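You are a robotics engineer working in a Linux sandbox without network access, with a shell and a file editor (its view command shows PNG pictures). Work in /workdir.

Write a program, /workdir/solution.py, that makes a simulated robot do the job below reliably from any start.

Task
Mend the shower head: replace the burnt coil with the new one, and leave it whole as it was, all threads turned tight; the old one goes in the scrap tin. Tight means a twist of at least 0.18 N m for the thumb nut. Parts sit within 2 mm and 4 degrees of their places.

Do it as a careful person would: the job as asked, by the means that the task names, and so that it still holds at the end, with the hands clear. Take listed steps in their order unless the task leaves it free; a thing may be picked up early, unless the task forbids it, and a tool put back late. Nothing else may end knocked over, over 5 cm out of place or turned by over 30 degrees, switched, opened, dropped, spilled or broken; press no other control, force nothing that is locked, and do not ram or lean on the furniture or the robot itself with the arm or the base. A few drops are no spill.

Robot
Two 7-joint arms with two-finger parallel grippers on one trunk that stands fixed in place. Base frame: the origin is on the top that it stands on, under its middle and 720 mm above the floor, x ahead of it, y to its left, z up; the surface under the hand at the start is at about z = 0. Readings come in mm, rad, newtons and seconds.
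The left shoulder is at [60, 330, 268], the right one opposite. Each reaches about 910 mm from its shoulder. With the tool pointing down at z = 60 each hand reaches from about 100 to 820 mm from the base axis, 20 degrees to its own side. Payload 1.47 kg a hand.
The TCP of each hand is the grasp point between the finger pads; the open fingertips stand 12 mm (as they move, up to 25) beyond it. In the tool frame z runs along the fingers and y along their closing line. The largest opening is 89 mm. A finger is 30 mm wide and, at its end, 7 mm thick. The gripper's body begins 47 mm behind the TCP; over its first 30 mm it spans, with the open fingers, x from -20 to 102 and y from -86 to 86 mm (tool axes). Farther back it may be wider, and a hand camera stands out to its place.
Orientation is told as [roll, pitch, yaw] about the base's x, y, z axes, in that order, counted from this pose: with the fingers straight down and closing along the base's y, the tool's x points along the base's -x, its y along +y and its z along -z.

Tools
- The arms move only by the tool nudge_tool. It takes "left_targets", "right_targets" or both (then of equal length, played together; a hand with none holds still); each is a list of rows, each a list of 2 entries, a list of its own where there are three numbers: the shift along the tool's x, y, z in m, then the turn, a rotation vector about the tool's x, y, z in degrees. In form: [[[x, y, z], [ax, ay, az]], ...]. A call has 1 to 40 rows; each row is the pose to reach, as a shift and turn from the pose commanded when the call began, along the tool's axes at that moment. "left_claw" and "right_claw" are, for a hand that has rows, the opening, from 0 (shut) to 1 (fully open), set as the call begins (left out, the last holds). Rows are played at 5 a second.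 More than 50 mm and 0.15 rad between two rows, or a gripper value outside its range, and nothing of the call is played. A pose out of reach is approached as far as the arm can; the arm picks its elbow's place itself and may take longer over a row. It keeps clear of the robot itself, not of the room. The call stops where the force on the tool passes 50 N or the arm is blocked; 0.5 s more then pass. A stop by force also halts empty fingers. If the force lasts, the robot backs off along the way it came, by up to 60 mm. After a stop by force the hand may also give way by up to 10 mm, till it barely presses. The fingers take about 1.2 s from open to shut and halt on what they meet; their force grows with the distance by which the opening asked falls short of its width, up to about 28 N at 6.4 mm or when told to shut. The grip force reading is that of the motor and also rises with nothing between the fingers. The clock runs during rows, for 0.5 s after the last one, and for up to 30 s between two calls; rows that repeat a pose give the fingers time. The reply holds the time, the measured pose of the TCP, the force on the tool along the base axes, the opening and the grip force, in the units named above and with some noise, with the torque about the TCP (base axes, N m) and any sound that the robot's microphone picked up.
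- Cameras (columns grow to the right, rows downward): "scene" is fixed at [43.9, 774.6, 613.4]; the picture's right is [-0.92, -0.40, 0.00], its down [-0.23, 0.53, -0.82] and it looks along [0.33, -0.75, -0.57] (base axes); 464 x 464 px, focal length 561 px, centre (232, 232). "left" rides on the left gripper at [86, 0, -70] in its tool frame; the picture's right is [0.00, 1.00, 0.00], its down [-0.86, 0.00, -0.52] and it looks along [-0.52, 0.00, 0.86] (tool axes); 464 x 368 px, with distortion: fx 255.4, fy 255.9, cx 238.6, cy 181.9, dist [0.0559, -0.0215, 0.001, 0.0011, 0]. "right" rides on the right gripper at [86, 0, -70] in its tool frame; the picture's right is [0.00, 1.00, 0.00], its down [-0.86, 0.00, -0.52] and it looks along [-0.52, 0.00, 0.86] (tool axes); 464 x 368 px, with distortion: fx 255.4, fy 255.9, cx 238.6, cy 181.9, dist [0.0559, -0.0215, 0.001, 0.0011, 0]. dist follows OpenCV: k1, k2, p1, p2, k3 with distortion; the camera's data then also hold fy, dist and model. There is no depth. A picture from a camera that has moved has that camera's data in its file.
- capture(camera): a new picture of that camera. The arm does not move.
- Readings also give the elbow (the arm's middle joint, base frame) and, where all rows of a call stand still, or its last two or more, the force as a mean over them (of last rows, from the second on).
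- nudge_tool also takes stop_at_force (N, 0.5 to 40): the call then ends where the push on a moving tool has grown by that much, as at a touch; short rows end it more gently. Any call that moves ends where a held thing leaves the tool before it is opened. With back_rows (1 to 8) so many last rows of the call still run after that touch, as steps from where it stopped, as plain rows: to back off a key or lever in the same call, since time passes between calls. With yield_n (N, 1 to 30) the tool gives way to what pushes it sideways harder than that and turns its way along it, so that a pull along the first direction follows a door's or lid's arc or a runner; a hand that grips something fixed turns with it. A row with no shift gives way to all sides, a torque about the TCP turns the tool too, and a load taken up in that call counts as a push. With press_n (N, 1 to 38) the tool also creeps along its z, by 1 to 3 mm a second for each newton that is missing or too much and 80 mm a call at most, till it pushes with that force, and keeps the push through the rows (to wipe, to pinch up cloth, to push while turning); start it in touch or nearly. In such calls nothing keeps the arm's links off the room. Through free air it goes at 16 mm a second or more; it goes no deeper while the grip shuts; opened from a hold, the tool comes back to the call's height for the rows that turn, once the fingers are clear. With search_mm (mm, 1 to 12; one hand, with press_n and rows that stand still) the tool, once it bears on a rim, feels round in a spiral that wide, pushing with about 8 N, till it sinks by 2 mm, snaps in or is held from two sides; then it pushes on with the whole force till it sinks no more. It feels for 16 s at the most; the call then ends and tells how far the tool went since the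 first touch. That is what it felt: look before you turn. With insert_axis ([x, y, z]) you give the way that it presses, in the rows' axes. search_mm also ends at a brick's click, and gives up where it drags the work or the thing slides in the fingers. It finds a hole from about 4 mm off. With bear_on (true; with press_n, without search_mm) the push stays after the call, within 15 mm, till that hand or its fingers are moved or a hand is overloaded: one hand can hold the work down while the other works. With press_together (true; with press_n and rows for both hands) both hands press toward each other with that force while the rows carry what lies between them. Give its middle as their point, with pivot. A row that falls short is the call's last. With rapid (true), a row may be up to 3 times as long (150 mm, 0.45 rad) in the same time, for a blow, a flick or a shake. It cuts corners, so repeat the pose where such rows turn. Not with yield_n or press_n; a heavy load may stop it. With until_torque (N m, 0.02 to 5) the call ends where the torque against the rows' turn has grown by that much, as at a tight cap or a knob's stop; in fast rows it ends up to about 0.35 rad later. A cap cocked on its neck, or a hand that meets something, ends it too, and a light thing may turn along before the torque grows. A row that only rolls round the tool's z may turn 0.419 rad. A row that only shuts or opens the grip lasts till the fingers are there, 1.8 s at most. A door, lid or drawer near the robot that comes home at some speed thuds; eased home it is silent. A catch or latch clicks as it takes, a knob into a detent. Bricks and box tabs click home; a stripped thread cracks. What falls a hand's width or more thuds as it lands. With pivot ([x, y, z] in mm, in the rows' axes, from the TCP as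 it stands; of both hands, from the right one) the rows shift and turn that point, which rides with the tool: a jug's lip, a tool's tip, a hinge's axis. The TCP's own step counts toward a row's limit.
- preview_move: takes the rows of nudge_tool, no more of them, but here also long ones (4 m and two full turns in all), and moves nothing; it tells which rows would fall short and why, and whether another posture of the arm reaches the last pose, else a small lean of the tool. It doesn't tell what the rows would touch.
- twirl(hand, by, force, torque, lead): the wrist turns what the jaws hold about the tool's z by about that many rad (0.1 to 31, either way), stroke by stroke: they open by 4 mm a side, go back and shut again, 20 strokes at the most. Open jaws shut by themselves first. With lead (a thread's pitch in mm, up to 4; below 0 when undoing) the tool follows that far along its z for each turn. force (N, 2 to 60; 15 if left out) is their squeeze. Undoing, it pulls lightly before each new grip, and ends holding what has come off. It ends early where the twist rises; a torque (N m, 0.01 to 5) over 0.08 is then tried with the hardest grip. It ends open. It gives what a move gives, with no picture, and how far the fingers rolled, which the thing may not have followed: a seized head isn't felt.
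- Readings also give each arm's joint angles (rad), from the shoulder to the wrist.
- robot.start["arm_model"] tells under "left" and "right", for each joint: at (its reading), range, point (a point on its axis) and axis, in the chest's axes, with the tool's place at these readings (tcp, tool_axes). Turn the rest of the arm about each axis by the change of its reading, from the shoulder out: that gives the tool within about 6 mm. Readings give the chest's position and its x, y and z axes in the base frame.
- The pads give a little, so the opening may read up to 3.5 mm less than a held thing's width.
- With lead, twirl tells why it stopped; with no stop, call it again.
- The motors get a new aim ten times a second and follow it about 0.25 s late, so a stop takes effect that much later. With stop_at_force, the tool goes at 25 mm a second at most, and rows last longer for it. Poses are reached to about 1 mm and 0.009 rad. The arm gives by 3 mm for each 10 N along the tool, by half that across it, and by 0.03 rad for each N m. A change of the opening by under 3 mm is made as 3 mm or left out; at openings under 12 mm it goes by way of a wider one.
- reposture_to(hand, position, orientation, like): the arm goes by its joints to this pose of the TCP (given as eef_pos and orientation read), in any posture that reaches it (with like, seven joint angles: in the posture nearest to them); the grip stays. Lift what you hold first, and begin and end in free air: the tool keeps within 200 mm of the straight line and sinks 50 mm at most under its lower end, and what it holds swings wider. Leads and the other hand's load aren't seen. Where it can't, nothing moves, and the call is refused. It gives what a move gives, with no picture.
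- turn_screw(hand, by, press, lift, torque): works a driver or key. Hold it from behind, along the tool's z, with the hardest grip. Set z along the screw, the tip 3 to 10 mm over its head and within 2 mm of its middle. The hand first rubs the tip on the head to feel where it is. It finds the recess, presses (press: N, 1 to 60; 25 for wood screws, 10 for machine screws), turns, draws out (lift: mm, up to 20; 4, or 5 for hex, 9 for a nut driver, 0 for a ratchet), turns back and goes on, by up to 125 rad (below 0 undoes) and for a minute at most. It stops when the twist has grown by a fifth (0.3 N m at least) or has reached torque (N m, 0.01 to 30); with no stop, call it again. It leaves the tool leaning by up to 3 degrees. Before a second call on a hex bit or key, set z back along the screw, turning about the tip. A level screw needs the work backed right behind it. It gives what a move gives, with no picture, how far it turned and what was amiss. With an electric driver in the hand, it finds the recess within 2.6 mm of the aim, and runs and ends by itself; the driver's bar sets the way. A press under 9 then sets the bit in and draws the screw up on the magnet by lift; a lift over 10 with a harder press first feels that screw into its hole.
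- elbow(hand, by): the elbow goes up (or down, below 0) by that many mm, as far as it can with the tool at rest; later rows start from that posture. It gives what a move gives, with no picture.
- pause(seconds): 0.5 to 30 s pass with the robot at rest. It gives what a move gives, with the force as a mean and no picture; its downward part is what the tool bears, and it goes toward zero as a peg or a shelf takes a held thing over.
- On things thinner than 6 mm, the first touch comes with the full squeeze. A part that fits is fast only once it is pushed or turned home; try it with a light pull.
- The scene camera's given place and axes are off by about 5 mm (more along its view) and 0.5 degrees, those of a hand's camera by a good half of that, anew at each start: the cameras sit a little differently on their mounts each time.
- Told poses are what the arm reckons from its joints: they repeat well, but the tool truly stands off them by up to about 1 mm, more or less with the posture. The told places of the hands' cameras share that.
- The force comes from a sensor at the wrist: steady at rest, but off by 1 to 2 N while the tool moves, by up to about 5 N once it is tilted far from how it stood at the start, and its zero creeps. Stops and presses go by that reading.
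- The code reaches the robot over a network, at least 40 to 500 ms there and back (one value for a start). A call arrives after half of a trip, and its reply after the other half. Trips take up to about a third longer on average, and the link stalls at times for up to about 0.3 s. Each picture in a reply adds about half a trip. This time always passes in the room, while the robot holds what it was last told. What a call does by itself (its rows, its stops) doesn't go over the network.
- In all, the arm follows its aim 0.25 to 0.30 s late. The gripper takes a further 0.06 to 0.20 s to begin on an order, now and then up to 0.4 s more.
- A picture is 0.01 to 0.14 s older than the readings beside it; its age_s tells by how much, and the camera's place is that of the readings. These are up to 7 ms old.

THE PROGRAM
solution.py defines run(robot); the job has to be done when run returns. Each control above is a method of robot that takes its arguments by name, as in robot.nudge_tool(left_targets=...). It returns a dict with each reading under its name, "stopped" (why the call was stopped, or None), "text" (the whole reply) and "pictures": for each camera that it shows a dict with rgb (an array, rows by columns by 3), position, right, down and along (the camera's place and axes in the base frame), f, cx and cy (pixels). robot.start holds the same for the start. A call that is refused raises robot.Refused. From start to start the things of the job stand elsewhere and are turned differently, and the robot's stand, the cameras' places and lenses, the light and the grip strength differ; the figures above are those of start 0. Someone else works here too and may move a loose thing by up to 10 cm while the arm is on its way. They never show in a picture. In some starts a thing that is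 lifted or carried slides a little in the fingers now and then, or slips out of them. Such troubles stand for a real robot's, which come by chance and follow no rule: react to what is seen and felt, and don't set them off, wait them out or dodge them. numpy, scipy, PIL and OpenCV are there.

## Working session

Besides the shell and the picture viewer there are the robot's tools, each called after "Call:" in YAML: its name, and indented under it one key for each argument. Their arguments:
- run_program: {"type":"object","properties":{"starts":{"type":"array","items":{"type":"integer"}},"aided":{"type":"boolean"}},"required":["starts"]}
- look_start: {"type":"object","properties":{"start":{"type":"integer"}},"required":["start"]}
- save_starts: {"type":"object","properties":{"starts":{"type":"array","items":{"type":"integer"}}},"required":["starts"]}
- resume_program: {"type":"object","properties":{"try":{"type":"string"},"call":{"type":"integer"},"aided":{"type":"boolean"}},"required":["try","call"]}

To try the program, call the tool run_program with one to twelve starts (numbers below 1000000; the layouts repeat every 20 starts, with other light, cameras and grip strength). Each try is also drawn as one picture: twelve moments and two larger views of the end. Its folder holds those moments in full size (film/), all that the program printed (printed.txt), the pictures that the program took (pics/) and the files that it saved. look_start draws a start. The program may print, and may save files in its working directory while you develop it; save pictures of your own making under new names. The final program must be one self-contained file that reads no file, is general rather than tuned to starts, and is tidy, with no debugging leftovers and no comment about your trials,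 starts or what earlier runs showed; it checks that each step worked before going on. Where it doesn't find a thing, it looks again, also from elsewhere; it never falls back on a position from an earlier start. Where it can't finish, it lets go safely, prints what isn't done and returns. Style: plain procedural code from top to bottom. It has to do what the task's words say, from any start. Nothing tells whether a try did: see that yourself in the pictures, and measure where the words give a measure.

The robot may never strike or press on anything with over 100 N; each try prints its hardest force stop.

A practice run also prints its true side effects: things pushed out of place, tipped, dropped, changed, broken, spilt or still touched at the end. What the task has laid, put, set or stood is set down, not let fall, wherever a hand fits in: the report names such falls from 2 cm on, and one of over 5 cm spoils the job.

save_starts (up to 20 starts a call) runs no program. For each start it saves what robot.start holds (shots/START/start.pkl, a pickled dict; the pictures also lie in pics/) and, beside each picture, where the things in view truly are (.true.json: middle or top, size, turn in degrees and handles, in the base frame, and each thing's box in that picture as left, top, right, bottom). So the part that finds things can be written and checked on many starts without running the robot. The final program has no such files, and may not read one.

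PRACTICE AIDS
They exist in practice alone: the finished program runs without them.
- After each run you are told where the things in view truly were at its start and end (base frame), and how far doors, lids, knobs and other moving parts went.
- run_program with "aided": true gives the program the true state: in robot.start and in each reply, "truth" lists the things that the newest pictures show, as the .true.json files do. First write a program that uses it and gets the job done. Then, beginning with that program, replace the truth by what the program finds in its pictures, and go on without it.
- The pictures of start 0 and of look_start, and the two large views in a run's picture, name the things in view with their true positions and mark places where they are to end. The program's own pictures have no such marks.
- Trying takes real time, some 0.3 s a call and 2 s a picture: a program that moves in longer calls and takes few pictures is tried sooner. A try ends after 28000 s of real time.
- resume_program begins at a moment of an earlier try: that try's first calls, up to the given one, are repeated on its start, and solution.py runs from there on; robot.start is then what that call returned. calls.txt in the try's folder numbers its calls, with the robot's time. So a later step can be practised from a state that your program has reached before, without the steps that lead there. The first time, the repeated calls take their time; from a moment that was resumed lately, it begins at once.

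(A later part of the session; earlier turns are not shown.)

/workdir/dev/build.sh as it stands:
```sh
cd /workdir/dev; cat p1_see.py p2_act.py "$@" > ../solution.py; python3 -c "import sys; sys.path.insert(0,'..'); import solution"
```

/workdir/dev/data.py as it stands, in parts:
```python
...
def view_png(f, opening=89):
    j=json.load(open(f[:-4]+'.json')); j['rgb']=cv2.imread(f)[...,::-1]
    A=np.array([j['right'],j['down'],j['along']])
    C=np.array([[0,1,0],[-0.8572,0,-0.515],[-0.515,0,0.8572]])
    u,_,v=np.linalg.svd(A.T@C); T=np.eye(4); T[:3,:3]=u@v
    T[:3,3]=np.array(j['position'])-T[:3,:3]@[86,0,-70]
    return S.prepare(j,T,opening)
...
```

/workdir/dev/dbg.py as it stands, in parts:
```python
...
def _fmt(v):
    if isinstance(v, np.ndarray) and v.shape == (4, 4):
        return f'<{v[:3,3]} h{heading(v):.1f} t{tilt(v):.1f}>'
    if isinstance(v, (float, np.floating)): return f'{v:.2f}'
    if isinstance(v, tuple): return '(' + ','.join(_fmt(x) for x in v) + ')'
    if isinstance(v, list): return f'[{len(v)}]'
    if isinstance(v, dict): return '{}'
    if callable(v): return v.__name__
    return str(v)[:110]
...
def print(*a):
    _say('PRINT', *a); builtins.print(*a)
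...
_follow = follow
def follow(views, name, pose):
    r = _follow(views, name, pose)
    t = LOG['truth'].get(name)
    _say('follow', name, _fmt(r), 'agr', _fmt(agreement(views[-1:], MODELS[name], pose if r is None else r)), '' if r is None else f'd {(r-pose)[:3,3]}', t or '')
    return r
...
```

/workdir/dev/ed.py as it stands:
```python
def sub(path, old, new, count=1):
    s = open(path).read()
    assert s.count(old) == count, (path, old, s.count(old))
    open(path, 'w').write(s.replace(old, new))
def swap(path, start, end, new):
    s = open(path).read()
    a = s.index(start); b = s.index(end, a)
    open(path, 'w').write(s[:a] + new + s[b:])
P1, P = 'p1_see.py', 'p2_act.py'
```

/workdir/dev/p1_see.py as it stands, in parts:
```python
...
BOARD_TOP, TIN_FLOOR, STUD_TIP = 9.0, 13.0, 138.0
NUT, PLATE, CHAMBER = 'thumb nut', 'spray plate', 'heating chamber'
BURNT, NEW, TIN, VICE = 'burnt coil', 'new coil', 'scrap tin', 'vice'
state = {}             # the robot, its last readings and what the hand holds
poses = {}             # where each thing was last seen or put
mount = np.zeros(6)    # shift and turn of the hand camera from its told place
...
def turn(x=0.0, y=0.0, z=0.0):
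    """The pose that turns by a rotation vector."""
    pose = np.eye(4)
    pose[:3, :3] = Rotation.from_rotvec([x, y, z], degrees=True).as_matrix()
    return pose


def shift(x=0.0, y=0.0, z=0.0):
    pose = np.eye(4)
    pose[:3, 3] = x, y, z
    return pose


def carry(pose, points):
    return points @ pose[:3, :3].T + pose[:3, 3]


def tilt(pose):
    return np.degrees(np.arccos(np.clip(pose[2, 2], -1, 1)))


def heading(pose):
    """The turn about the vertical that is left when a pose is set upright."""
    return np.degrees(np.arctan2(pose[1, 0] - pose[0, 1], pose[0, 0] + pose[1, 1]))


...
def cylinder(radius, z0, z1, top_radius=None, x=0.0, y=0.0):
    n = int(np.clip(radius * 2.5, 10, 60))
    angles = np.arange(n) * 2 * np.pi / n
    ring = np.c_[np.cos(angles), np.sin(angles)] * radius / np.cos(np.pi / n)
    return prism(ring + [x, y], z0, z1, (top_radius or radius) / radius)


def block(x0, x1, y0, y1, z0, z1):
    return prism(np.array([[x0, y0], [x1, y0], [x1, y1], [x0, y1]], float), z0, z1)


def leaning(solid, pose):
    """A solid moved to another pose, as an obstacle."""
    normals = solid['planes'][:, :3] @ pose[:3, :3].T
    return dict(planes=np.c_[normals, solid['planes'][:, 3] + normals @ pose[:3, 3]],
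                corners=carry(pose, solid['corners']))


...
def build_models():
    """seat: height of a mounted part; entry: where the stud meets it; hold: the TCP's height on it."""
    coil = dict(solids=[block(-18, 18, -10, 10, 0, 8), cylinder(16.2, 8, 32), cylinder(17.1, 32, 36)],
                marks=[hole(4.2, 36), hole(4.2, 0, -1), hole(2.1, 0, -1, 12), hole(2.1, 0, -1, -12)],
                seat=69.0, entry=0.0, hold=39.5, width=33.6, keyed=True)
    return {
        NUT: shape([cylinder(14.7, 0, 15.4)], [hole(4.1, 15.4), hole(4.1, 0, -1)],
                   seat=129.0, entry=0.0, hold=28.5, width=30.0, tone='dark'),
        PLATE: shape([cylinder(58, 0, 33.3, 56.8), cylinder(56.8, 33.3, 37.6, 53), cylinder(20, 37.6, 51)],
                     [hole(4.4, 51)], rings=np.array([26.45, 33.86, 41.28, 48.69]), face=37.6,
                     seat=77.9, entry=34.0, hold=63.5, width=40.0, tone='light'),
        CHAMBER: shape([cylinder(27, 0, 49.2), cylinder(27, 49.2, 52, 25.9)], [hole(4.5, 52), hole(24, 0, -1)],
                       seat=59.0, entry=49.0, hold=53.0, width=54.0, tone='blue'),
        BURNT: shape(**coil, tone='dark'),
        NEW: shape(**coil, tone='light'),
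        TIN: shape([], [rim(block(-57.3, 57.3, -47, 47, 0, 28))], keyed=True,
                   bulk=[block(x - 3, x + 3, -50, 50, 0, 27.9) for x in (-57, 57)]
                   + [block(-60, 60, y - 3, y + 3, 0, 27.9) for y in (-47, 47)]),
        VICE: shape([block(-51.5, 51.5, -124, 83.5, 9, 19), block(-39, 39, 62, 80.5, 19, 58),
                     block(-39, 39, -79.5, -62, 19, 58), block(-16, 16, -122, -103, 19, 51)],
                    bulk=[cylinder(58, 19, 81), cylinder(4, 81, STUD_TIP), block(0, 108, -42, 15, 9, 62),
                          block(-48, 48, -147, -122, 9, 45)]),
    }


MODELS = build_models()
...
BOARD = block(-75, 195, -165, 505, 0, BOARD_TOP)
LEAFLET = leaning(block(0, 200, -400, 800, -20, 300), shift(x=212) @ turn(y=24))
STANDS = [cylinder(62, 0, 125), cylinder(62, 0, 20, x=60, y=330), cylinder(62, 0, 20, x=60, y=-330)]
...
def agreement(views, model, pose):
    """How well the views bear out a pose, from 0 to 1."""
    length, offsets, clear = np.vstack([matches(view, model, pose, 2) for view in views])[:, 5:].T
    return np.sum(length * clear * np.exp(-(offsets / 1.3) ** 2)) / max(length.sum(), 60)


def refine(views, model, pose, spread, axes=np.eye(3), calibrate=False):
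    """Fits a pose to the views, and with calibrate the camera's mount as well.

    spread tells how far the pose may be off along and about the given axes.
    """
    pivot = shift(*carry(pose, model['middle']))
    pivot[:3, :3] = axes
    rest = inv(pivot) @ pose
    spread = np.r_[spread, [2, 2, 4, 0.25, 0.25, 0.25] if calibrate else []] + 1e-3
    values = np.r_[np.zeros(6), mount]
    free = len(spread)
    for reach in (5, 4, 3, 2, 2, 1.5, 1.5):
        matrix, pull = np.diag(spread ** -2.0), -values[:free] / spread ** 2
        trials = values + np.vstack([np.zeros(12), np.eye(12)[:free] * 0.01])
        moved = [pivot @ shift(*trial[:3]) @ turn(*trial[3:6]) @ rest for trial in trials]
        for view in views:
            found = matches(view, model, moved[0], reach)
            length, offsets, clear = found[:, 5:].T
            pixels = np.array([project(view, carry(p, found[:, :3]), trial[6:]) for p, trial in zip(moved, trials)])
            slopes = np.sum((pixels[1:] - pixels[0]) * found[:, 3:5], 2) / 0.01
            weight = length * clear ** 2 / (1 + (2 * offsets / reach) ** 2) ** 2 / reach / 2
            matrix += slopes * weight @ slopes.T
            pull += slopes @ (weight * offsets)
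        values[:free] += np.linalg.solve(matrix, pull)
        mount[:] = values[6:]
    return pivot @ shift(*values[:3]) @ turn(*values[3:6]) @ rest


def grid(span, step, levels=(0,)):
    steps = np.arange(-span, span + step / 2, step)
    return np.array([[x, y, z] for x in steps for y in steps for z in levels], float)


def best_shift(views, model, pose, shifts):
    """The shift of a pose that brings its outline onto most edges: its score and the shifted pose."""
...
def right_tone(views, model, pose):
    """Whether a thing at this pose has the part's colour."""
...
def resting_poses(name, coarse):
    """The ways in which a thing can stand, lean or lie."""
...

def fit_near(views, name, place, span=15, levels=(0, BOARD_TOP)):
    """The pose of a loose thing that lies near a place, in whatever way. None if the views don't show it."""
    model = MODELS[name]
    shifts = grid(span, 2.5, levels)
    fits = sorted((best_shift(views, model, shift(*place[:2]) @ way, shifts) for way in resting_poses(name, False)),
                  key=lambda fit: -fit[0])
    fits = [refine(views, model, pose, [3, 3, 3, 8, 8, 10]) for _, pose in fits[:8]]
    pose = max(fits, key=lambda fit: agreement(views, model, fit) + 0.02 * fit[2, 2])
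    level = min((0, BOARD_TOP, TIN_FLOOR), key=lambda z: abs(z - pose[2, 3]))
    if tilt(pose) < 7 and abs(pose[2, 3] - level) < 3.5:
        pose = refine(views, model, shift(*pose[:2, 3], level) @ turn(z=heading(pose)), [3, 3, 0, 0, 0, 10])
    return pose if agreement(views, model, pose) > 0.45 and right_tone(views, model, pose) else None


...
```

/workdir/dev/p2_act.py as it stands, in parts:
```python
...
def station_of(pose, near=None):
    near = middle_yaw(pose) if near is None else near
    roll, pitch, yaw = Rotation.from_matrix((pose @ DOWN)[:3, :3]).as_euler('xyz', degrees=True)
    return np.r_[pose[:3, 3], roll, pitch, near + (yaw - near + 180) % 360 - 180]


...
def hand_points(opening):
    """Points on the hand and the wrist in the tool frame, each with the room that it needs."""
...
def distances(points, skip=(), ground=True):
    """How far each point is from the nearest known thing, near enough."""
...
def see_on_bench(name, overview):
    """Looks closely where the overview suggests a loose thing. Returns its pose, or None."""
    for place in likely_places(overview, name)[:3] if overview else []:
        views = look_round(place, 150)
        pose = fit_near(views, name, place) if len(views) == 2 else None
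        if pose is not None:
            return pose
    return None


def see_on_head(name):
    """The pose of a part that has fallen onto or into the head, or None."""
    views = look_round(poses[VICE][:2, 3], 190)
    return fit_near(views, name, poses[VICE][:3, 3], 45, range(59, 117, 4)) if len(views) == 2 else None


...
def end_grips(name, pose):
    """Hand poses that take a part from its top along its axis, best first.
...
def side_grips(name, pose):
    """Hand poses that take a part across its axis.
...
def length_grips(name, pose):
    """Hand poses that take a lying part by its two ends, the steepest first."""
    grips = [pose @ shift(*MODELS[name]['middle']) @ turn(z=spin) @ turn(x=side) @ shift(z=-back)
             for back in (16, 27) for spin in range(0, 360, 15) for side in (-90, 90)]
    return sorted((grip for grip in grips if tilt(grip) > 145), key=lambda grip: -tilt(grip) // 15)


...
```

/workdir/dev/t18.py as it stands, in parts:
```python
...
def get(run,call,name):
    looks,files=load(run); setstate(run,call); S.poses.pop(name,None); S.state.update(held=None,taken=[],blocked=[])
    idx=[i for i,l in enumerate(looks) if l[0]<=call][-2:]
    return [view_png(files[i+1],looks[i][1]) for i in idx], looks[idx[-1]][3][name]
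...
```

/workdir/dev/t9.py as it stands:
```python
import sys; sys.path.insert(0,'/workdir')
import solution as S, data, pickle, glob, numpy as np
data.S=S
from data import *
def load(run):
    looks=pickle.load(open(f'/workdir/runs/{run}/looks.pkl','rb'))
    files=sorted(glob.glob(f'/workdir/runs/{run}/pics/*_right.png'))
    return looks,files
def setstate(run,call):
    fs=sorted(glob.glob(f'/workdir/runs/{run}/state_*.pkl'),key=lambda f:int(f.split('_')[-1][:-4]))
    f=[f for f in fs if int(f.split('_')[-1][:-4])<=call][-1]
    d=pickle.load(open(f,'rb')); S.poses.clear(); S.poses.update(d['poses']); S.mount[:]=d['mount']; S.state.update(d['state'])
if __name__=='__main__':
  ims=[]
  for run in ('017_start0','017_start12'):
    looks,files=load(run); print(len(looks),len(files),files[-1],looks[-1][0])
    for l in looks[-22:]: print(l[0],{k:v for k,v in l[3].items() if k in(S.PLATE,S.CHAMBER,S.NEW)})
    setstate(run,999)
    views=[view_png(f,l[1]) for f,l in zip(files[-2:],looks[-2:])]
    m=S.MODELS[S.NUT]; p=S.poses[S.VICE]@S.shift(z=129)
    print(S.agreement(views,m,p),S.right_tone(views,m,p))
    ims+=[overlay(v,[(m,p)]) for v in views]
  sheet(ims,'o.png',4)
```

View /workdir/dev/o.png

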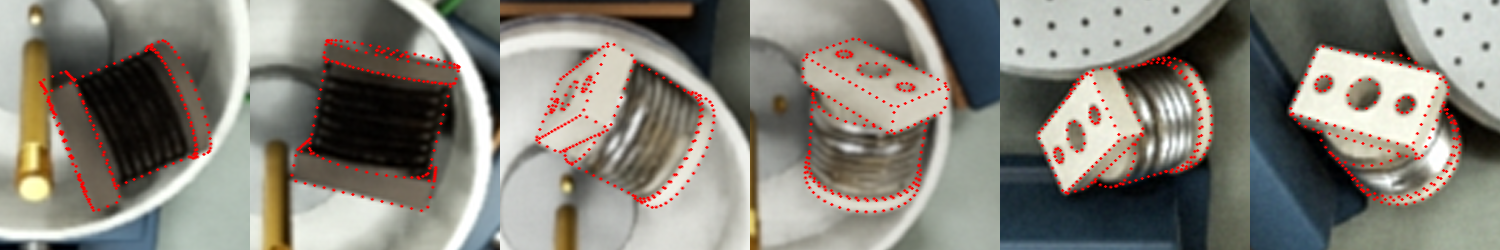

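```bash
cd /workdir/dev && python3 - <<'EOF'
from ed import *
swap(P1, 'def fit_near(', 'def follow(', '''def any_slant(name, middle):
    """Poses of a part that is caught at any slant with its middle at this point."""
    model = MODELS[name]
    return [shift(*middle) @ turn(z=way) @ turn(y=slant) @ turn(z=spin) @ shift(*-model['middle'])
            for slant in range(15, 180, 15) for way in np.arange(0, 360, 16 / np.sin(np.radians(slant)))
            for spin in (range(0, 180, 20) if model.get('keyed') else [0])]


def best_fit(views, model, guesses, shifts):
    fits = sorted((best_shift(views, model, guess, shifts) for guess in guesses), key=lambda fit: -fit[0])
    fits = [refine(views, model, pose, [3, 3, 3, 8, 8, 10]) for _, pose in fits[:8]]
    return max(fits, key=lambda fit: agreement(views, model, fit) + 0.02 * fit[2, 2])


def fit_near(views, name, place, shifts):
    """The pose of a loose thing that lies near a place, in whatever way. None if the views don't show it."""
    model = MODELS[name]
    pose = best_fit(views, model, [shift(*place[:2]) @ way for way in resting_poses(name, False)], shifts)
    if name != TIN and 0.25 < agreement(views, model, pose) < 0.5 and right_tone(views, model, pose):
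        pose = best_fit(views, model, [pose] + any_slant(name, carry(pose, model['middle'])),
                        grid(9, 3, range(-9, 13, 3)))
    level = min((0, BOARD_TOP, TIN_FLOOR), key=lambda z: abs(z - pose[2, 3]))
    if tilt(pose) < 7 and abs(pose[2, 3] - level) < 3.5:
        pose = refine(views, model, shift(*pose[:2, 3], level) @ turn(z=heading(pose)), [3, 3, 0, 0, 0, 10])
    return pose if agreement(views, model, pose) > 0.45 and right_tone(views, model, pose) else None


''')
sub(P, "fit_near(views, name, place) if", "fit_near(views, name, place, grid(15, 2.5, (0, BOARD_TOP))) if")
sub(P, "fit_near(views, name, poses[VICE][:3, 3], 45, range(59, 117, 4)) if", "fit_near(views, name, poses[VICE][:3, 3], grid(45, 3.75, range(59, 117, 4))) if")
sub('dbg.py', "    if isinstance(v, list)", "    if isinstance(v, np.ndarray) and v.size > 6: return f'[{len(v)}]'\n    if isinstance(v, list)")
EOF
bash build.sh dbg.py; nproc; cat > t19.py <<'EOF'
from t18 import *
import re, os
from multiprocessing import Pool
def job(a):
    run,call,name,place,head=a
    looks,files=load(run)
    try: setstate(run,call)
    except IndexError: S.mount[:]=[l for l in looks if l[0]<=call][-1][2]
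    S.poses.pop(name,None); S.state['reply']=dict(clock=0)
    idx=[i for i,l in enumerate(looks) if l[0]<=call][-2:]
    views=[view_png(files[i+1],looks[i][1]) for i in idx]; tr=looks[idx[-1]][3].get(name)
    m=S.MODELS[name]; t=time.time()
    shifts=S.grid(45,3.75,range(59,117,4)) if head else S.grid(15,2.5,(0,9))
    p=S.best_fit(views,m,[S.shift(*place[:2])@w for w in S.resting_poses(name,False)],shifts); a1=S.agreement(views,m,p); tone=S.right_tone(views,m,p)
    q=S.best_fit(views,m,[p]+S.any_slant(name,S.carry(p,m['middle'])),S.grid(9,3,range(-9,13,3))) if a1<0.55 else p; a2=S.agreement(views,m,q)
    d=np.linalg.norm(S.carry(q,m['middle'])-tr[0]) if tr else 999
    return (d<12, round(a1,2), tone, round(a2,2), S.right_tone(views,m,q), round(d,1), round(S.tilt(q)), tr and tr[2], name, run, call, round(time.time()-t))
if __name__=='__main__':
    jobs=[]
    for f in sorted(glob.glob('/workdir/runs/02[89]_*/log.txt')):
        for l in open(f):
            m=re.match(r'\s*(\d+) .*fit_near \[2\] (.*?) \[(.*?)\](.*)= (.*)',l)
            if m and m[2]!='scrap tin' and (m[5]=='None' or int(m[1])>60): jobs.append((f.split('/')[3],int(m[1]),m[2],[float(x) for x in m[3].split()],'range' in m[4]))
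    print(len(jobs))
    with Pool(4) as p: R=p.map(job,jobs,1)
    R.sort(key=lambda r:(r[0],-r[3]))
    F=[r for r in R if not r[0]]; T=[r for r in R if r[0]]
    print('false',len(F))
    for r in F[:14]: print(*r)
    print('true',len(T))
    for r in T[-16:]: print(*r)
EOF
OMP_NUM_THREADS=1 timeout 570 python3 t19.py
```

```text
2
62
false 33
False 0.5 False 0.53 False 353.6 10 96 new coil 029_start72 179 14
False 0.29 True 0.43 True 377.2 74 0 thumb nut 029_start65 136 2
False 0.37 True 0.43 True 184.8 88 0 thumb nut 029_start65 157 2
False 0.28 True 0.39 True 340.2 111 0 thumb nut 029_start65 151 1
False 0.44 False 0.39 True 205.0 94 0 thumb nut 029_start65 184 7
False 0.31 True 0.39 True 282.8 97 129 new coil 029_start76 243 14
False 0.29 True 0.37 True 329.2 75 0 thumb nut 029_start65 92 2
False 0.21 True 0.36 True 99.7 91 90 thumb nut 029_start60 391 1
False 0.34 True 0.35 True 109.6 18 129 new coil 029_start76 321 17
False 0.29 True 0.33 True 201.4 91 90 thumb nut 029_start60 403 1
False 0.33 True 0.32 True 150.6 94 90 thumb nut 029_start60 397 1
False 0.25 False 0.32 False 239.6 97 0 thumb nut 029_start65 98 2
False 0.26 True 0.31 True 180.8 92 0 thumb nut 029_start65 86 2
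False 0.31 True 0.31 True 285.7 85 129 new coil 029_start76 222 13
true 29
True 0.63 True 0.63 True 0.9 88 90 thumb nut 029_start60 472 0
True 0.62 True 0.62 True 0.7 2 0 new coil 028_start86 245 1
True 0.62 True 0.62 True 1.3 1 0 heating chamber 029_start61 214 1
True 0.61 True 0.61 True 1.0 2 0 new coil 028_start85 171 1
True 0.6 True 0.6 True 0.6 0 0 heating chamber 029_start67 128 1
True 0.6 True 0.6 True 0.6 0 0 heating chamber 029_start76 132 1
True 0.36 True 0.6 True 1.9 129 129 new coil 029_start76 216 13
True 0.57 True 0.57 True 0.8 1 0 heating chamber 028_start87 188 1
True 0.57 True 0.57 True 1.2 2 0 burnt coil 029_start60 185 1
True 0.33 True 0.57 True 2.3 128 129 new coil 029_start76 279 12
True 0.56 True 0.56 True 8.5 178 180 spray plate 029_start66 111 1
True 0.53 True 0.54 True 1.0 89 90 heating chamber 029_start63 168 2
True 0.38 True 0.53 True 0.4 102 103 burnt coil 029_start67 296 34
True 0.35 True 0.5 True 2.4 132 129 new coil 029_start76 249 13
True 0.44 True 0.47 True 1.4 87 90 heating chamber 029_start63 153 2
True 0.36 True 0.46 True 1.6 95 96 new coil 029_start72 302 33
```

```bash
cd /workdir/dev && python3 - <<'EOF'
from ed import *
sub(P1, "if name != TIN and 0.25 <", "if name not in (TIN, NUT) and 0.25 <")
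sub(P1, '''                    bulk=[cylinder(58, 19, 81), cylinder(4, 81, STUD_TIP), block(0, 108, -42, 15, 9, 62),
                          block(-48, 48, -147, -122, 9, 45)]),
''', '''                    bulk=[cylinder(58, 19, 62), cylinder(20, 62, 74), cylinder(4, 74, STUD_TIP),
                          *(moved(block(51, 58, -15, 15, 62, 81), turn(z=way)) for way in range(0, 360, 30)),
                          block(0, 108, -42, 15, 9, 62), block(-48, 48, -147, -122, 9, 45)]),
''')
s=open(P1).read().replace('def leaning(','def moved(').replace('LEAFLET = leaning(','LEAFLET = moved(').replace('''        moved = [pivot''','''        tried = [pivot''').replace('moved[0]','tried[0]').replace('zip(moved, trials)','zip(tried, trials)'); open(P1,'w').write(s)
EOF
grep -n "moved\|tried" p1_see.py | cut -c1-140; bash build.sh dbg.py; grep -h "fit_near.*= <" ../runs/029_start63/log.txt ../runs/029_start78/log.txt ../runs/029_start66/log.txt | tail -n 20 | cut -c1-140 | grep -v "tin\| 3[0-9] "; cat > t20.py <<'EOF'
from t18 import *
S.state['reply']=dict(clock=0)
def case(run,call,name,place=None):
    views,tr=get(run,call,name)
    if place is None: p=pickle.load(open(f'true_{run}.pkl','rb'))
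    else: p=S.fit_near(views,name,np.array(place,float),S.grid(15,2.5,(0,9)))
    return p
ALL=(('029_start67',296,S.BURNT),('029_start72',302,S.NEW),('029_start76',216,S.NEW),('029_start63',168,S.CHAMBER,(313,-237)),('029_start78',197,S.NEW,(72,54)))
def grips(name,p):
    return [('end',g) for g in (S.end_grips(name,p) if S.tilt(p)<50 else [])]+[('side',g) for g in S.side_grips(name,p)]+[('len',g) for g in S.length_grips(name,p)]
if __name__=='__main__':
  for c in ALL:
    name=c[2]; p=case(*c); V=np.linalg.inv(S.poses[S.VICE])
    print(c[0],name,'vice frame mid',S.carry(V@p,S.MODELS[name]['middle']),'axis',(V@p)[:3,2])
    for op in (19,8):
        pts=S.hand_points(S.MODELS[name]['width']+op); out=[]
        for k,g in grips(name,p):
            d=S.distances(S.carry(g,pts[:,:3]),[name])-pts[:,3]; i=d.argmin(); out.append((round(d.min(),1),k,S.station_of(g).round(),pts[i].round(),S.carry(V@g,pts[i,:3]).round()))
        for o in sorted(out,key=lambda o:-o[0])[:2]: print('   ',op,*o)
EOF
python3 t20.py
```

```text
85:def moved(solid, pose):
86:    """A solid moved to another pose, as an obstacle."""
132:                          *(moved(block(51, 58, -15, 15, 62, 81), turn(z=way)) for way in range(0, 360, 30)),
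140:LEAFLET = moved(block(0, 200, -400, 800, -20, 300), shift(x=212) @ turn(y=24))
297:        tried = [pivot @ shift(*trial[:3]) @ turn(*trial[3:6]) @ rest for trial in trials]
299:            found = matches(view, model, tried[0], reach)
301:            pixels = np.array([project(view, carry(p, found[:, :3]), trial[6:]) for p, trial in zip(tried, trials)])
366:    """A thing's pose moved so that it rests on the ground with its middle over the origin."""
 75  299.6   fit_near [2] thumb nut [325.6 -89.3  12.2] = <[327.1 -87.4   9. ] h0.3 t0.0>
196  442.7   fit_near [2] new coil [75.5 54.2 21.6] = <[90.1 55.1 16.2] h-86.6 t89.4>
111  312.5   fit_near [2] spray plate [296.7  68.2  30. ] = <[295.   66.9  52. ] h-43.8 t177.8>
029_start67 burnt coil vice frame mid [ 25.38 -16.1   82.99] axis [ 0.93  0.32 -0.2 ]
    19 -2.3 side [ 265. -171.   96.    0.  -25. -161.] [ 5. 26. 25.  0.] [ 43. -38.  71.]
    19 -2.3 side [ 265. -171.   96.   -0.   25.   19.] [ -5. -26.  25.   0.] [ 43. -38.  71.]
    8 -0.6 len [ 250. -161.  106.   13.   30. -244.] [  0. -28.  25.   0.] [51. -6. 79.]
    8 -0.6 len [ 250. -161.  106.  -13.  -30.  -64.] [ 0. 28. 25.  0.] [51. -6. 79.]
029_start72 new coil vice frame mid [16.24 31.8  79.12] axis [ 0.86 -0.49 -0.11]
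    19 -2.5 len [ 242.  -83.  106.    7.   -9. -301.] [-10. -33.  25.   0.] [50. 24. 79.]
    19 -2.5 len [ 242.  -83.  106.   -7.    9. -121.] [10. 33. 25.  0.] [50. 24. 79.]
    8 -1.9 len [ 242.  -83.  106.    7.   -9. -301.] [-10. -28.  25.   0.] [45. 26. 80.]
    8 -1.9 len [ 242.  -83.  106.   -7.    9. -121.] [10. 28. 25.  0.] [45. 26. 80.]
029_start76 new coil vice frame mid [ 24.22 105.6   33.92] axis [ 0.77 -0.09 -0.63]
    19 -12.5 side [ 255.  -61.   47.  -18.   -0. -187.] [-20.  86. -47.   9.] [-0.  5. 66.]
    19 -12.5 side [255. -61.  47.  18.  -0.  -7.] [ 26. -86. -47.   9.] [-6.  6. 66.]
    8 -12.5 side [ 255.  -61.   47.  -18.   -0. -187.] [-20.  86. -47.   9.] [-0.  5. 66.]
    8 -12.5 side [255. -61.  47.  18.  -0.  -7.] [ 26. -86. -47.   9.] [-6.  6. 66.]
029_start63 heating chamber vice frame mid [ 87.82 -76.44  36.97] axis [-0.9   0.44  0.01]
    19 -3.1 len [ 310. -243.   63.    1.  -15. -297.] [-15.  58. -15.   5.] [ 38. -47.  82.]
    19 -3.1 len [ 310. -243.   63.   -1.   15. -117.] [ 15. -58. -15.   5.] [ 38. -47.  82.]
    8 -2.1 len [ 310. -243.   63.    1.  -15. -297.] [15. 45.  0.  4.] [ 38. -76.  60.]
    8 -2.1 len [ 314. -237.   64.    1.    0. -296.] [-10.  53. -15.   5.] [ 45. -44.  80.]
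029_start78 new coil vice frame mid [-203.4   213.74   16.43] axis [-1.   -0.05  0.01]
    19 -5.7 len [ 72.  68.  40.  -1. -31. -87.] [-15. -33.  25.   0.] [-236.  200.   26.]
    19 -9.6 len [ 72.  62.  30.  -1. -31. -87.] [-15. -33.  25.   0.] [-236.  195.   17.]
    8 -1.7 len [ 72.  68.  40.  -1. -31. -87.] [-15. -28.  25.   0.] [-230.  201.   26.]
    8 -5.1 len [ 72.  62.  30.  -1. -31. -87.] [-15. -28.  25.   0.] [-230.  195.   17.]
```

```bash
cd /workdir/dev; ls; cat build.sh; wc -l p1_see.py p2_act.py dbg.py; ls /workdir/runs | tail -5
```

```text
build.sh
cal.pkl
coilposes.pkl
d1.py
data.py
dbg.py
dots.pkl
e1.py
e2.py
e3.py
e4.py
e5.py
e6.py
e7.py
ed.py
fk.py
last.sh
lib0.py
mont.py
o.png
o0.txt
o1.txt
p1_see.py
p1_see_v22.py
p1_see_v24.py
p2_act.py
p2_act_v21.py
p2_act_v22.py
p2_act_v24.py
res.py
slip.py
t1.py
t10.py
t11.py
t12.py
t13.py
t14.py
t15.py
t16.py
t17.py
t18.py
t19.py
t2.py
t20.py
t3.py
t4.py
t5.py
t6.py
t7.py
t8.py
t9.py
tr.py
true_029_start67.pkl
true_029_start72.pkl
true_029_start76.pkl
vis.py
vis_old.py
cd /workdir/dev; cat p1_see.py p2_act.py "$@" > ../solution.py; python3 -c "import sys; sys.path.insert(0,'..'); import solution"
  488 p1_see.py
  769 p2_act.py
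   76 dbg.py
 1333 total
029_start73
029_start76
029_start78
030_start83
031_start83
```

```bash
cd /workdir/dev; sed -n 1,420p p1_see.py
```

```text
"""Replaces the burnt coil of an electric shower head that is held in a vice.

The right hand does the work and its camera does the looking: each thing is found by fitting
the edges of its shape to the pictures. Lengths are in mm and angles in degrees. A pose is a
4 x 4 matrix in the base frame; a part's origin is the middle of its underside.
"""
import cv2
import numpy as np
from numpy.linalg import inv, norm
from scipy.spatial.transform import Rotation

UP = np.array([0., 0., 1.])
BOARD_TOP, TIN_FLOOR, STUD_TIP = 9.0, 13.0, 138.0
NUT, PLATE, CHAMBER = 'thumb nut', 'spray plate', 'heating chamber'
BURNT, NEW, TIN, VICE = 'burnt coil', 'new coil', 'scrap tin', 'vice'

state = {}             # the robot, its last readings and what the hand holds
poses = {}             # where each thing was last seen or put
mount = np.zeros(6)    # shift and turn of the hand camera from its told place


class Failed(Exception):
    """A step could not be done."""


# ---------------------------------------------------------------- shapes

def turn(x=0.0, y=0.0, z=0.0):
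    """The pose that turns by a rotation vector."""
    pose = np.eye(4)
    pose[:3, :3] = Rotation.from_rotvec([x, y, z], degrees=True).as_matrix()
    return pose


def shift(x=0.0, y=0.0, z=0.0):
    pose = np.eye(4)
    pose[:3, 3] = x, y, z
    return pose


def carry(pose, points):
    return points @ pose[:3, :3].T + pose[:3, 3]


def tilt(pose):
    return np.degrees(np.arccos(np.clip(pose[2, 2], -1, 1)))


def heading(pose):
    """The turn about the vertical that is left when a pose is set upright."""
    return np.degrees(np.arctan2(pose[1, 0] - pose[0, 1], pose[0, 0] + pose[1, 1]))


def prism(corners, z0, z1, taper=1.0):
    """A convex solid: its face planes, its corners, and its edges cut into short pieces.

    A piece is a row of: middle, direction, the normals of its two faces, whether it is sharp.
    """
    n = len(corners)
    low, high = np.c_[corners, np.full(n, z0)], np.c_[corners * taper, np.full(n, z1)]
    sides = np.cross(np.roll(low, -1, 0) - low, high - low)
    sides /= norm(sides, axis=1, keepdims=True)
    pieces = []
    for i in range(n):
        for a, b, other, sharp in ((low[i - 1], low[i], -UP, True), (high[i - 1], high[i], UP, True),
                                   (low[i], high[i], sides[i], n == 4)):
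            cuts = max(1, round(norm(b - a) / 2.5))
            pieces += [[*(a + (b - a) * (k + 0.5) / cuts), *((b - a) / cuts), *sides[i - 1], *other, sharp]
                       for k in range(cuts)]
    planes = np.vstack([np.c_[sides, np.sum(sides * low, 1)], [0, 0, 1, z1], [0, 0, -1, -z0]])
    return dict(planes=planes, corners=np.vstack([low, high]), edges=np.array(pieces))


def cylinder(radius, z0, z1, top_radius=None, x=0.0, y=0.0):
    n = int(np.clip(radius * 2.5, 10, 60))
    angles = np.arange(n) * 2 * np.pi / n
    ring = np.c_[np.cos(angles), np.sin(angles)] * radius / np.cos(np.pi / n)
    return prism(ring + [x, y], z0, z1, (top_radius or radius) / radius)


def block(x0, x1, y0, y1, z0, z1):
    return prism(np.array([[x0, y0], [x1, y0], [x1, y1], [x0, y1]], float), z0, z1)


def moved(solid, pose):
    """A solid moved to another pose, as an obstacle."""
    normals = solid['planes'][:, :3] @ pose[:3, :3].T
    return dict(planes=np.c_[normals, solid['planes'][:, 3] + normals @ pose[:3, 3]],
                corners=carry(pose, solid['corners']))


def rim(solid, facing=1):
    """The edge of a hole in a level face that looks up (1) or down (-1): the solid's top edge."""
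    edges = solid['edges'][solid['edges'][:, 11] == 1].copy()
    edges[:, 6:9] = edges[:, 9:12] = facing * UP
    return edges


def hole(radius, z, facing=1, x=0.0):
    return rim(cylinder(radius, z - 1, z, x=x), facing)


def shape(solids, marks=(), bulk=(), **facts):
    """A model. Its solids and marks show edges; its bulk only takes up room."""
    whole = [*solids, *bulk]
    corners = np.vstack([solid['corners'] for solid in whole])
    return dict(solids=whole, corners=corners, middle=UP * corners[:, 2].max() / 2,
                edges=np.vstack([solid['edges'] for solid in solids] + list(marks)), **facts)


def build_models():
    """seat: height of a mounted part; entry: where the stud meets it; hold: the TCP's height on it."""
    coil = dict(solids=[block(-18, 18, -10, 10, 0, 8), cylinder(16.2, 8, 32), cylinder(17.1, 32, 36)],
                marks=[hole(4.2, 36), hole(4.2, 0, -1), hole(2.1, 0, -1, 12), hole(2.1, 0, -1, -12)],
                seat=69.0, entry=0.0, hold=39.5, width=33.6, keyed=True)
    return {
        NUT: shape([cylinder(14.7, 0, 15.4)], [hole(4.1, 15.4), hole(4.1, 0, -1)],
                   seat=129.0, entry=0.0, hold=28.5, width=30.0, tone='dark'),
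        PLATE: shape([cylinder(58, 0, 33.3, 56.8), cylinder(56.8, 33.3, 37.6, 53), cylinder(20, 37.6, 51)],
                     [hole(4.4, 51)], rings=np.array([26.45, 33.86, 41.28, 48.69]), face=37.6,
                     seat=77.9, entry=34.0, hold=63.5, width=40.0, tone='light'),
        CHAMBER: shape([cylinder(27, 0, 49.2), cylinder(27, 49.2, 52, 25.9)], [hole(4.5, 52), hole(24, 0, -1)],
                       seat=59.0, entry=49.0, hold=53.0, width=54.0, tone='blue'),
        BURNT: shape(**coil, tone='dark'),
        NEW: shape(**coil, tone='light'),
        TIN: shape([], [rim(block(-57.3, 57.3, -47, 47, 0, 28))], keyed=True,
                   bulk=[block(x - 3, x + 3, -50, 50, 0, 27.9) for x in (-57, 57)]
                   + [block(-60, 60, y - 3, y + 3, 0, 27.9) for y in (-47, 47)]),
        VICE: shape([block(-51.5, 51.5, -124, 83.5, 9, 19), block(-39, 39, 62, 80.5, 19, 58),
                     block(-39, 39, -79.5, -62, 19, 58), block(-16, 16, -122, -103, 19, 51)],
                    bulk=[cylinder(58, 19, 62), cylinder(20, 62, 74), cylinder(4, 74, STUD_TIP),
                          *(moved(block(51, 58, -15, 15, 62, 81), turn(z=way)) for way in range(0, 360, 30)),
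                          block(0, 108, -42, 15, 9, 62), block(-48, 48, -147, -122, 9, 45)]),
    }


MODELS = build_models()
# The board and the room that the leaflet behind it may take, in the vice's frame; the robot's feet.
BOARD = block(-75, 195, -165, 505, 0, BOARD_TOP)
LEAFLET = moved(block(0, 200, -400, 800, -20, 300), shift(x=212) @ turn(y=24))
STANDS = [cylinder(62, 0, 125), cylinder(62, 0, 20, x=60, y=330), cylinder(62, 0, 20, x=60, y=-330)]


# ---------------------------------------------------------------- pictures

def fingertip(opening):
    """How far the fingertips stand beyond the TCP."""
    return np.interp(opening, [30, 50, 70, 89], [25, 23, 18.5, 12])


def prepare(picture, tool, opening):
    """A view: the picture without its distortion, its edge strengths, and where the fingers are."""
    lens = np.array([[picture['f'], 0, picture['cx']], [0, picture['fy'], picture['cy']], [0, 0, 1]])
    rgb = np.asarray(picture['rgb'], np.float32)
    maps = cv2.initUndistortRectifyMap(lens, np.asarray(picture['dist'], float), None, lens,
                                       rgb.shape[1::-1], cv2.CV_32F)
    rgb = np.clip(cv2.remap(rgb, *maps, cv2.INTER_CUBIC, borderMode=cv2.BORDER_REPLICATE), 0, 255)
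    tone = cv2.GaussianBlur(np.sqrt(rgb + 4), (0, 0), 0.7)
    gx, gy = (cv2.Sobel(tone, cv2.CV_32F, *order, scale=1 / 8) for order in ((1, 0), (0, 1)))
    xx, xy, yy = (gx * gx).mean(2), (gx * gy).mean(2), (gy * gy).mean(2)
    oriented = []
    for angle in np.arange(12) * np.pi / 6:
        energy = (xx - yy) * np.cos(angle) + 2 * xy * np.sin(angle) - 0.4 * (xx + yy)
        strength = np.sqrt(np.maximum(energy, 0))
        oriented.append(cv2.GaussianBlur(cv2.dilate(strength / (strength + 0.2), np.ones((3, 3))), (0, 0), 1.0))
    fingers = [block(-16, 16, *sorted((side * opening / 2, side * (opening / 2 + 14))), -60, fingertip(opening) + 1)
               for side in (-1, 1)]
    return dict(rgb=rgb, tensor=np.dstack([xx, xy, yy]), oriented=np.array(oriented), dots=dark_dots(rgb),
                lens=lens, camera=camera_pose(picture), tool=tool, fingers=fingers)


def camera_pose(picture):
    pose = shift(*picture['position'])
    pose[:3, :3] = np.transpose([picture['right'], picture['down'], picture['along']])
    return pose


def dark_dots(rgb):
    """Pixel positions of small dark spots, such as the nozzles."""
    hollows = cv2.morphologyEx(np.sqrt(rgb.mean(2) + 4), cv2.MORPH_BLACKHAT, np.ones((7, 7)))
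    depth = cv2.GaussianBlur(hollows, (0, 0), 0.9)
    peaks = (depth >= cv2.dilate(depth, np.ones((7, 7)))) & (depth > 0.7)
    row, col = np.array(np.nonzero(peaks[1:-1, 1:-1])) + 1
    found = []
    for index, down, right in ((col, 0, 1), (row, 1, 0)):
        before, middle, after = (depth[row + k * down, col + k * right] for k in (-1, 0, 1))
        found.append(index + (before - after) / (before - 2 * middle + after - 1e-6) / 2)
    return np.transpose(found)


def true_camera(view, error=None):
    error = mount if error is None else error
    return view['camera'] @ shift(*error[:3]) @ turn(*error[3:])


def project(view, points, error=None):
    local = carry(inv(true_camera(view, error)), points)
    return local[..., :2] / np.maximum(local[..., 2:], 1) * np.diag(view['lens'])[:2] + view['lens'][:2, 2]


def sample(image, pixels):
    pixels = pixels.astype(np.float32)
    return cv2.remap(image, pixels[..., 0], pixels[..., 1], cv2.INTER_LINEAR, borderMode=cv2.BORDER_REPLICATE)


def hidden(points, eye, solids):
    """Which points are screened from the eye by any of the solids."""
    result = np.zeros(len(points), bool)
    for solid in solids:
        normals, offsets = solid['planes'][:, :3], solid['planes'][:, 3]
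        slope = (eye - points) @ normals.T + 1e-9
        crossing = (offsets - 0.15 - points @ normals.T) / slope
        result |= np.where(slope < 0, crossing, 0).max(1).clip(0) < np.where(slope > 0, crossing, 1).min(1)
    return result


def in_picture(view, model, pose, points, directions):
    """Of edge pieces of a model those in sight: mask, pixels, pixel normals and lengths in pixels."""
    eye = true_camera(view)[:3, 3]
    to_tool = inv(view['tool'])
    pixels = project(view, carry(pose, points))
    along = project(view, carry(pose, points + directions)) - pixels
    length = norm(along, axis=1) + 1e-6
    seen = np.all((pixels > 3) & (pixels < np.array(view['rgb'].shape[1::-1]) - 4), 1)
    seen &= ~hidden(points, carry(inv(pose), eye), model['solids'])
    seen &= ~hidden(carry(to_tool @ pose, points), carry(to_tool, eye), view['fingers'])
    return seen, pixels[seen], (along[:, ::-1] * [1, -1] / length[:, None])[seen], length[seen]


def outline(view, model, pose):
    """The edges that a model at this pose shows: its points, their pixels, normals and lengths."""
    edges = model['edges']
    sight = carry(inv(pose), true_camera(view)[:3, 3]) - edges[:, :3]
    first, second = np.sum(sight * edges[:, 6:9], 1) > 0, np.sum(sight * edges[:, 9:12], 1) > 0
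    edges = edges[(first != second) | (first & (edges[:, 12] > 0))]
    seen, *rest = in_picture(view, model, pose, edges[:, :3], edges[:, 3:6])
    return (edges[seen, :3], *rest)


def edge_matches(view, model, pose, reach):
    """Rows of: model point, its pixel normal, length, distance to the picture's edge, its clearness."""
    points, pixels, normals, length = outline(view, model, pose)
    if not len(points):
        return np.zeros((0, 8))
    steps = np.arange(-reach - 0.5, reach + 0.51, 0.5)
    xx, xy, yy = np.moveaxis(sample(view['tensor'], pixels[:, None] + steps[:, None] * normals[:, None]), 2, 0)
    nx, ny = normals[:, :1], normals[:, 1:]
    across = xx * nx * nx + 2 * xy * nx * ny + yy * ny * ny
    strength = np.sqrt(np.maximum(3 * across - 2 * (xx + yy), 0))
    left, middle, right = strength[:, :-2], strength[:, 1:-1], strength[:, 2:]
    clear = middle / (middle + 0.2) * (middle >= left) * (middle > right)
    best = np.arange(len(points)), np.argmax(clear / (1 + (steps[1:-1] / reach) ** 2), 1)
    fine = (left - right)[best] / np.minimum((left - 2 * middle + right)[best], -1e-6) / 4
    return np.c_[points, normals, length, steps[1:-1][best[1]] + np.clip(fine, -0.5, 0.5), clear[best]]


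def dot_matches(view, model, pose):
    """Like edge_matches, for the rings of nozzles on the plate's face."""
    camera = inv(pose) @ true_camera(view)
    rays = np.c_[view['dots'], np.ones(len(view['dots']))] @ inv(view['lens']).T @ camera[:3, :3].T
    spots = (camera[:3, 3] + rays * (model['face'] - camera[2, 3]) / rays[:, 2:])[:, :2]
    radius = norm(spots, axis=1)
    ring = model['rings'][np.abs(radius[:, None] - model['rings']).argmin(1)]
    near = np.abs(radius - ring) < 3.5
    outward = spots[near] / radius[near, None]
    points = np.c_[outward * ring[near, None], np.full(len(outward), model['face'])]
    seen, pixels, normals, _ = in_picture(view, model, pose, points, np.c_[outward[:, ::-1] * [-1, 1], 0 * ring[near]])
    offsets = np.sum((view['dots'][near][seen] - pixels) * normals, 1)
    return np.c_[points[seen], normals, np.full(len(offsets), 12), offsets, np.ones(len(offsets))]


def matches(view, model, pose, reach):
    found = edge_matches(view, model, pose, reach)
    return np.vstack([found, dot_matches(view, model, pose)]) if 'rings' in model else found


def agreement(views, model, pose):
    """How well the views bear out a pose, from 0 to 1."""
    length, offsets, clear = np.vstack([matches(view, model, pose, 2) for view in views])[:, 5:].T
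    return np.sum(length * clear * np.exp(-(offsets / 1.3) ** 2)) / max(length.sum(), 60)


def refine(views, model, pose, spread, axes=np.eye(3), calibrate=False):
    """Fits a pose to the views, and with calibrate the camera's mount as well.

    spread tells how far the pose may be off along and about the given axes.
    """
    pivot = shift(*carry(pose, model['middle']))
    pivot[:3, :3] = axes
    rest = inv(pivot) @ pose
    spread = np.r_[spread, [2, 2, 4, 0.25, 0.25, 0.25] if calibrate else []] + 1e-3
    values = np.r_[np.zeros(6), mount]
    free = len(spread)
    for reach in (5, 4, 3, 2, 2, 1.5, 1.5):
        matrix, pull = np.diag(spread ** -2.0), -values[:free] / spread ** 2
        trials = values + np.vstack([np.zeros(12), np.eye(12)[:free] * 0.01])
        tried = [pivot @ shift(*trial[:3]) @ turn(*trial[3:6]) @ rest for trial in trials]
        for view in views:
            found = matches(view, model, tried[0], reach)
            length, offsets, clear = found[:, 5:].T
            pixels = np.array([project(view, carry(p, found[:, :3]), trial[6:]) for p, trial in zip(tried, trials)])
            slopes = np.sum((pixels[1:] - pixels[0]) * found[:, 3:5], 2) / 0.01
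            weight = length * clear ** 2 / (1 + (2 * offsets / reach) ** 2) ** 2 / reach / 2
            matrix += slopes * weight @ slopes.T
            pull += slopes @ (weight * offsets)
        values[:free] += np.linalg.solve(matrix, pull)
        mount[:] = values[6:]
    return pivot @ shift(*values[:3]) @ turn(*values[3:6]) @ rest


def grid(span, step, levels=(0,)):
    steps = np.arange(-span, span + step / 2, step)
    return np.array([[x, y, z] for x in steps for y in steps for z in levels], float)


def best_shift(views, model, pose, shifts):
    """The shift of a pose that brings its outline onto most edges: its score and the shifted pose."""
    found, total = np.zeros(len(shifts)), 40.0
    for view in views:
        points, _, normals, length = outline(view, model, pose)
        some = slice(None, None, 1 + len(points) // 90)
        pixels = np.rint(project(view, carry(pose, points[some]) + shifts[:, None])).astype(int)
        facing = np.rint(np.arctan2(normals[some, 1], normals[some, 0]) * 12 / np.pi).astype(int) % 12
        rows, cols = view['rgb'].shape[:2]
        strength = view['oriented'][facing, pixels[..., 1].clip(0, rows - 1), pixels[..., 0].clip(0, cols - 1)]
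        found += strength @ length[some] * some.step
        total += length[some].sum() * some.step
    return found.max() / total, shift(*shifts[found.argmax()]) @ pose


def best_spin(views, model, pose):
    """The pose turned about the part's own axis, if it is keyed and the views bear out another turn better."""
    spins = range(-88, 89, 4) if model.get('keyed') else [0]
    return pose @ turn(z=max(spins, key=lambda spin: agreement(views, model, pose @ turn(z=spin)) - 0.015 * (spin != 0)))


def covered(view, solids, pose):
    """The pixels that these solids cover."""
    mask = np.zeros(view['rgb'].shape[:2], np.uint8)
    for solid in solids:
        pixels = project(view, carry(pose, solid['corners'])).clip(-2000, 2000)
        cv2.fillConvexPoly(mask, cv2.convexHull(np.rint(pixels).astype(np.int32)), 1)
    return mask


def right_tone(views, model, pose):
    """Whether a thing at this pose has the part's colour."""
    if 'tone' not in model:
        return True
    colours = []
    for view in views:
        inside = covered(view, model['solids'], pose) > covered(view, view['fingers'], view['tool'])
        colours.append(view['rgb'][inside] / np.percentile(view['rgb'], 70, axis=(0, 1)))
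    colours = np.vstack(colours)
    if len(colours) < 20:
        return False
    brightness, blueness = np.percentile(colours.mean(1), 85), np.median(colours[:, 2] - 2 * colours[:, 0])
    if model['tone'] == 'blue':
        return blueness > -0.15
    return blueness < 0 and (brightness > 0.85 if model['tone'] == 'light' else brightness < 0.95)


# ---------------------------------------------------------------- finding things in views

def resting(name, pose):
    """A thing's pose moved so that it rests on the ground with its middle over the origin."""
    model = MODELS[name]
    return shift(*-carry(pose, model['middle'])[:2], -carry(pose, model['corners'])[:, 2].min()) @ pose


def resting_poses(name, coarse):
    """The ways in which a thing can stand, lean or lie."""
    model = MODELS[name]
    spins = range(0, 180, 15) if model.get('keyed') else [0]
    if name == TIN:
        ways = [turn(z=spin) for spin in range(0, 180, 10)]
    elif coarse:
        ways = [turn(z=spin) for spin in spins[::4]]
        ways += [turn(z=way) @ turn(y=90) @ turn(z=90) for way in range(0, 360, 30)]
    else:
        ways = [turn(x=flip) @ turn(z=spin) for flip in (0, 180) for spin in spins]
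        ways += [turn(z=way) @ turn(y=20) @ turn(z=spin) for way in range(0, 360, 45) for spin in spins[::2]]
        ways += [turn(z=way) @ turn(y=90) @ turn(z=spin) for way in range(0, 360, 15)
                 for spin in ([62, 90, 118] if model.get('keyed') else [0])]
    return [resting(name, way) for way in ways if name != PLATE or abs(way[2, 2]) > 0.5]


def scan(views, model, ways, tiles):
    """The best fit on each 90 mm tile, best first."""
    found = [max((best_shift(views, model, tile @ way, grid(45, 3.75)) for way in ways), key=lambda fit: fit[0])
             for tile in tiles]
    return [pose for _, pose in sorted(found, key=lambda fit: -fit[0])]


def without_known(view, name):
    """The view with the edges of the other known things blanked."""
    mask = covered(view, STANDS, np.eye(4)) | covered(view, [LEAFLET], poses[VICE])
    for other, pose in poses.items():
        if other != name:
            mask |= covered(view, MODELS[other]['solids'], pose)
    return dict(view, oriented=view['oriented'] * (1 - cv2.dilate(mask, np.ones((3, 3), np.uint8))))


def likely_places(views, name):
    """Where on and around the board a loose thing may be, best first."""
    tiles = [poses[VICE] @ shift(x, y, BOARD_TOP / 2) for x in range(-200, 200, 90) for y in range(-210, 560, 90)]
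    views = [without_known(view, name) for view in views]
    places = []
    for pose in scan(views, MODELS[name], resting_poses(name, True), tiles):
        place = carry(pose, MODELS[name]['middle'])
        if right_tone(views, MODELS[name], pose) and all(norm(place - other) > 30 for other in places):
            places.append(place)
    return places


def stands(pose):
    return tilt(pose) < 0.1


def any_slant(name, middle):
```

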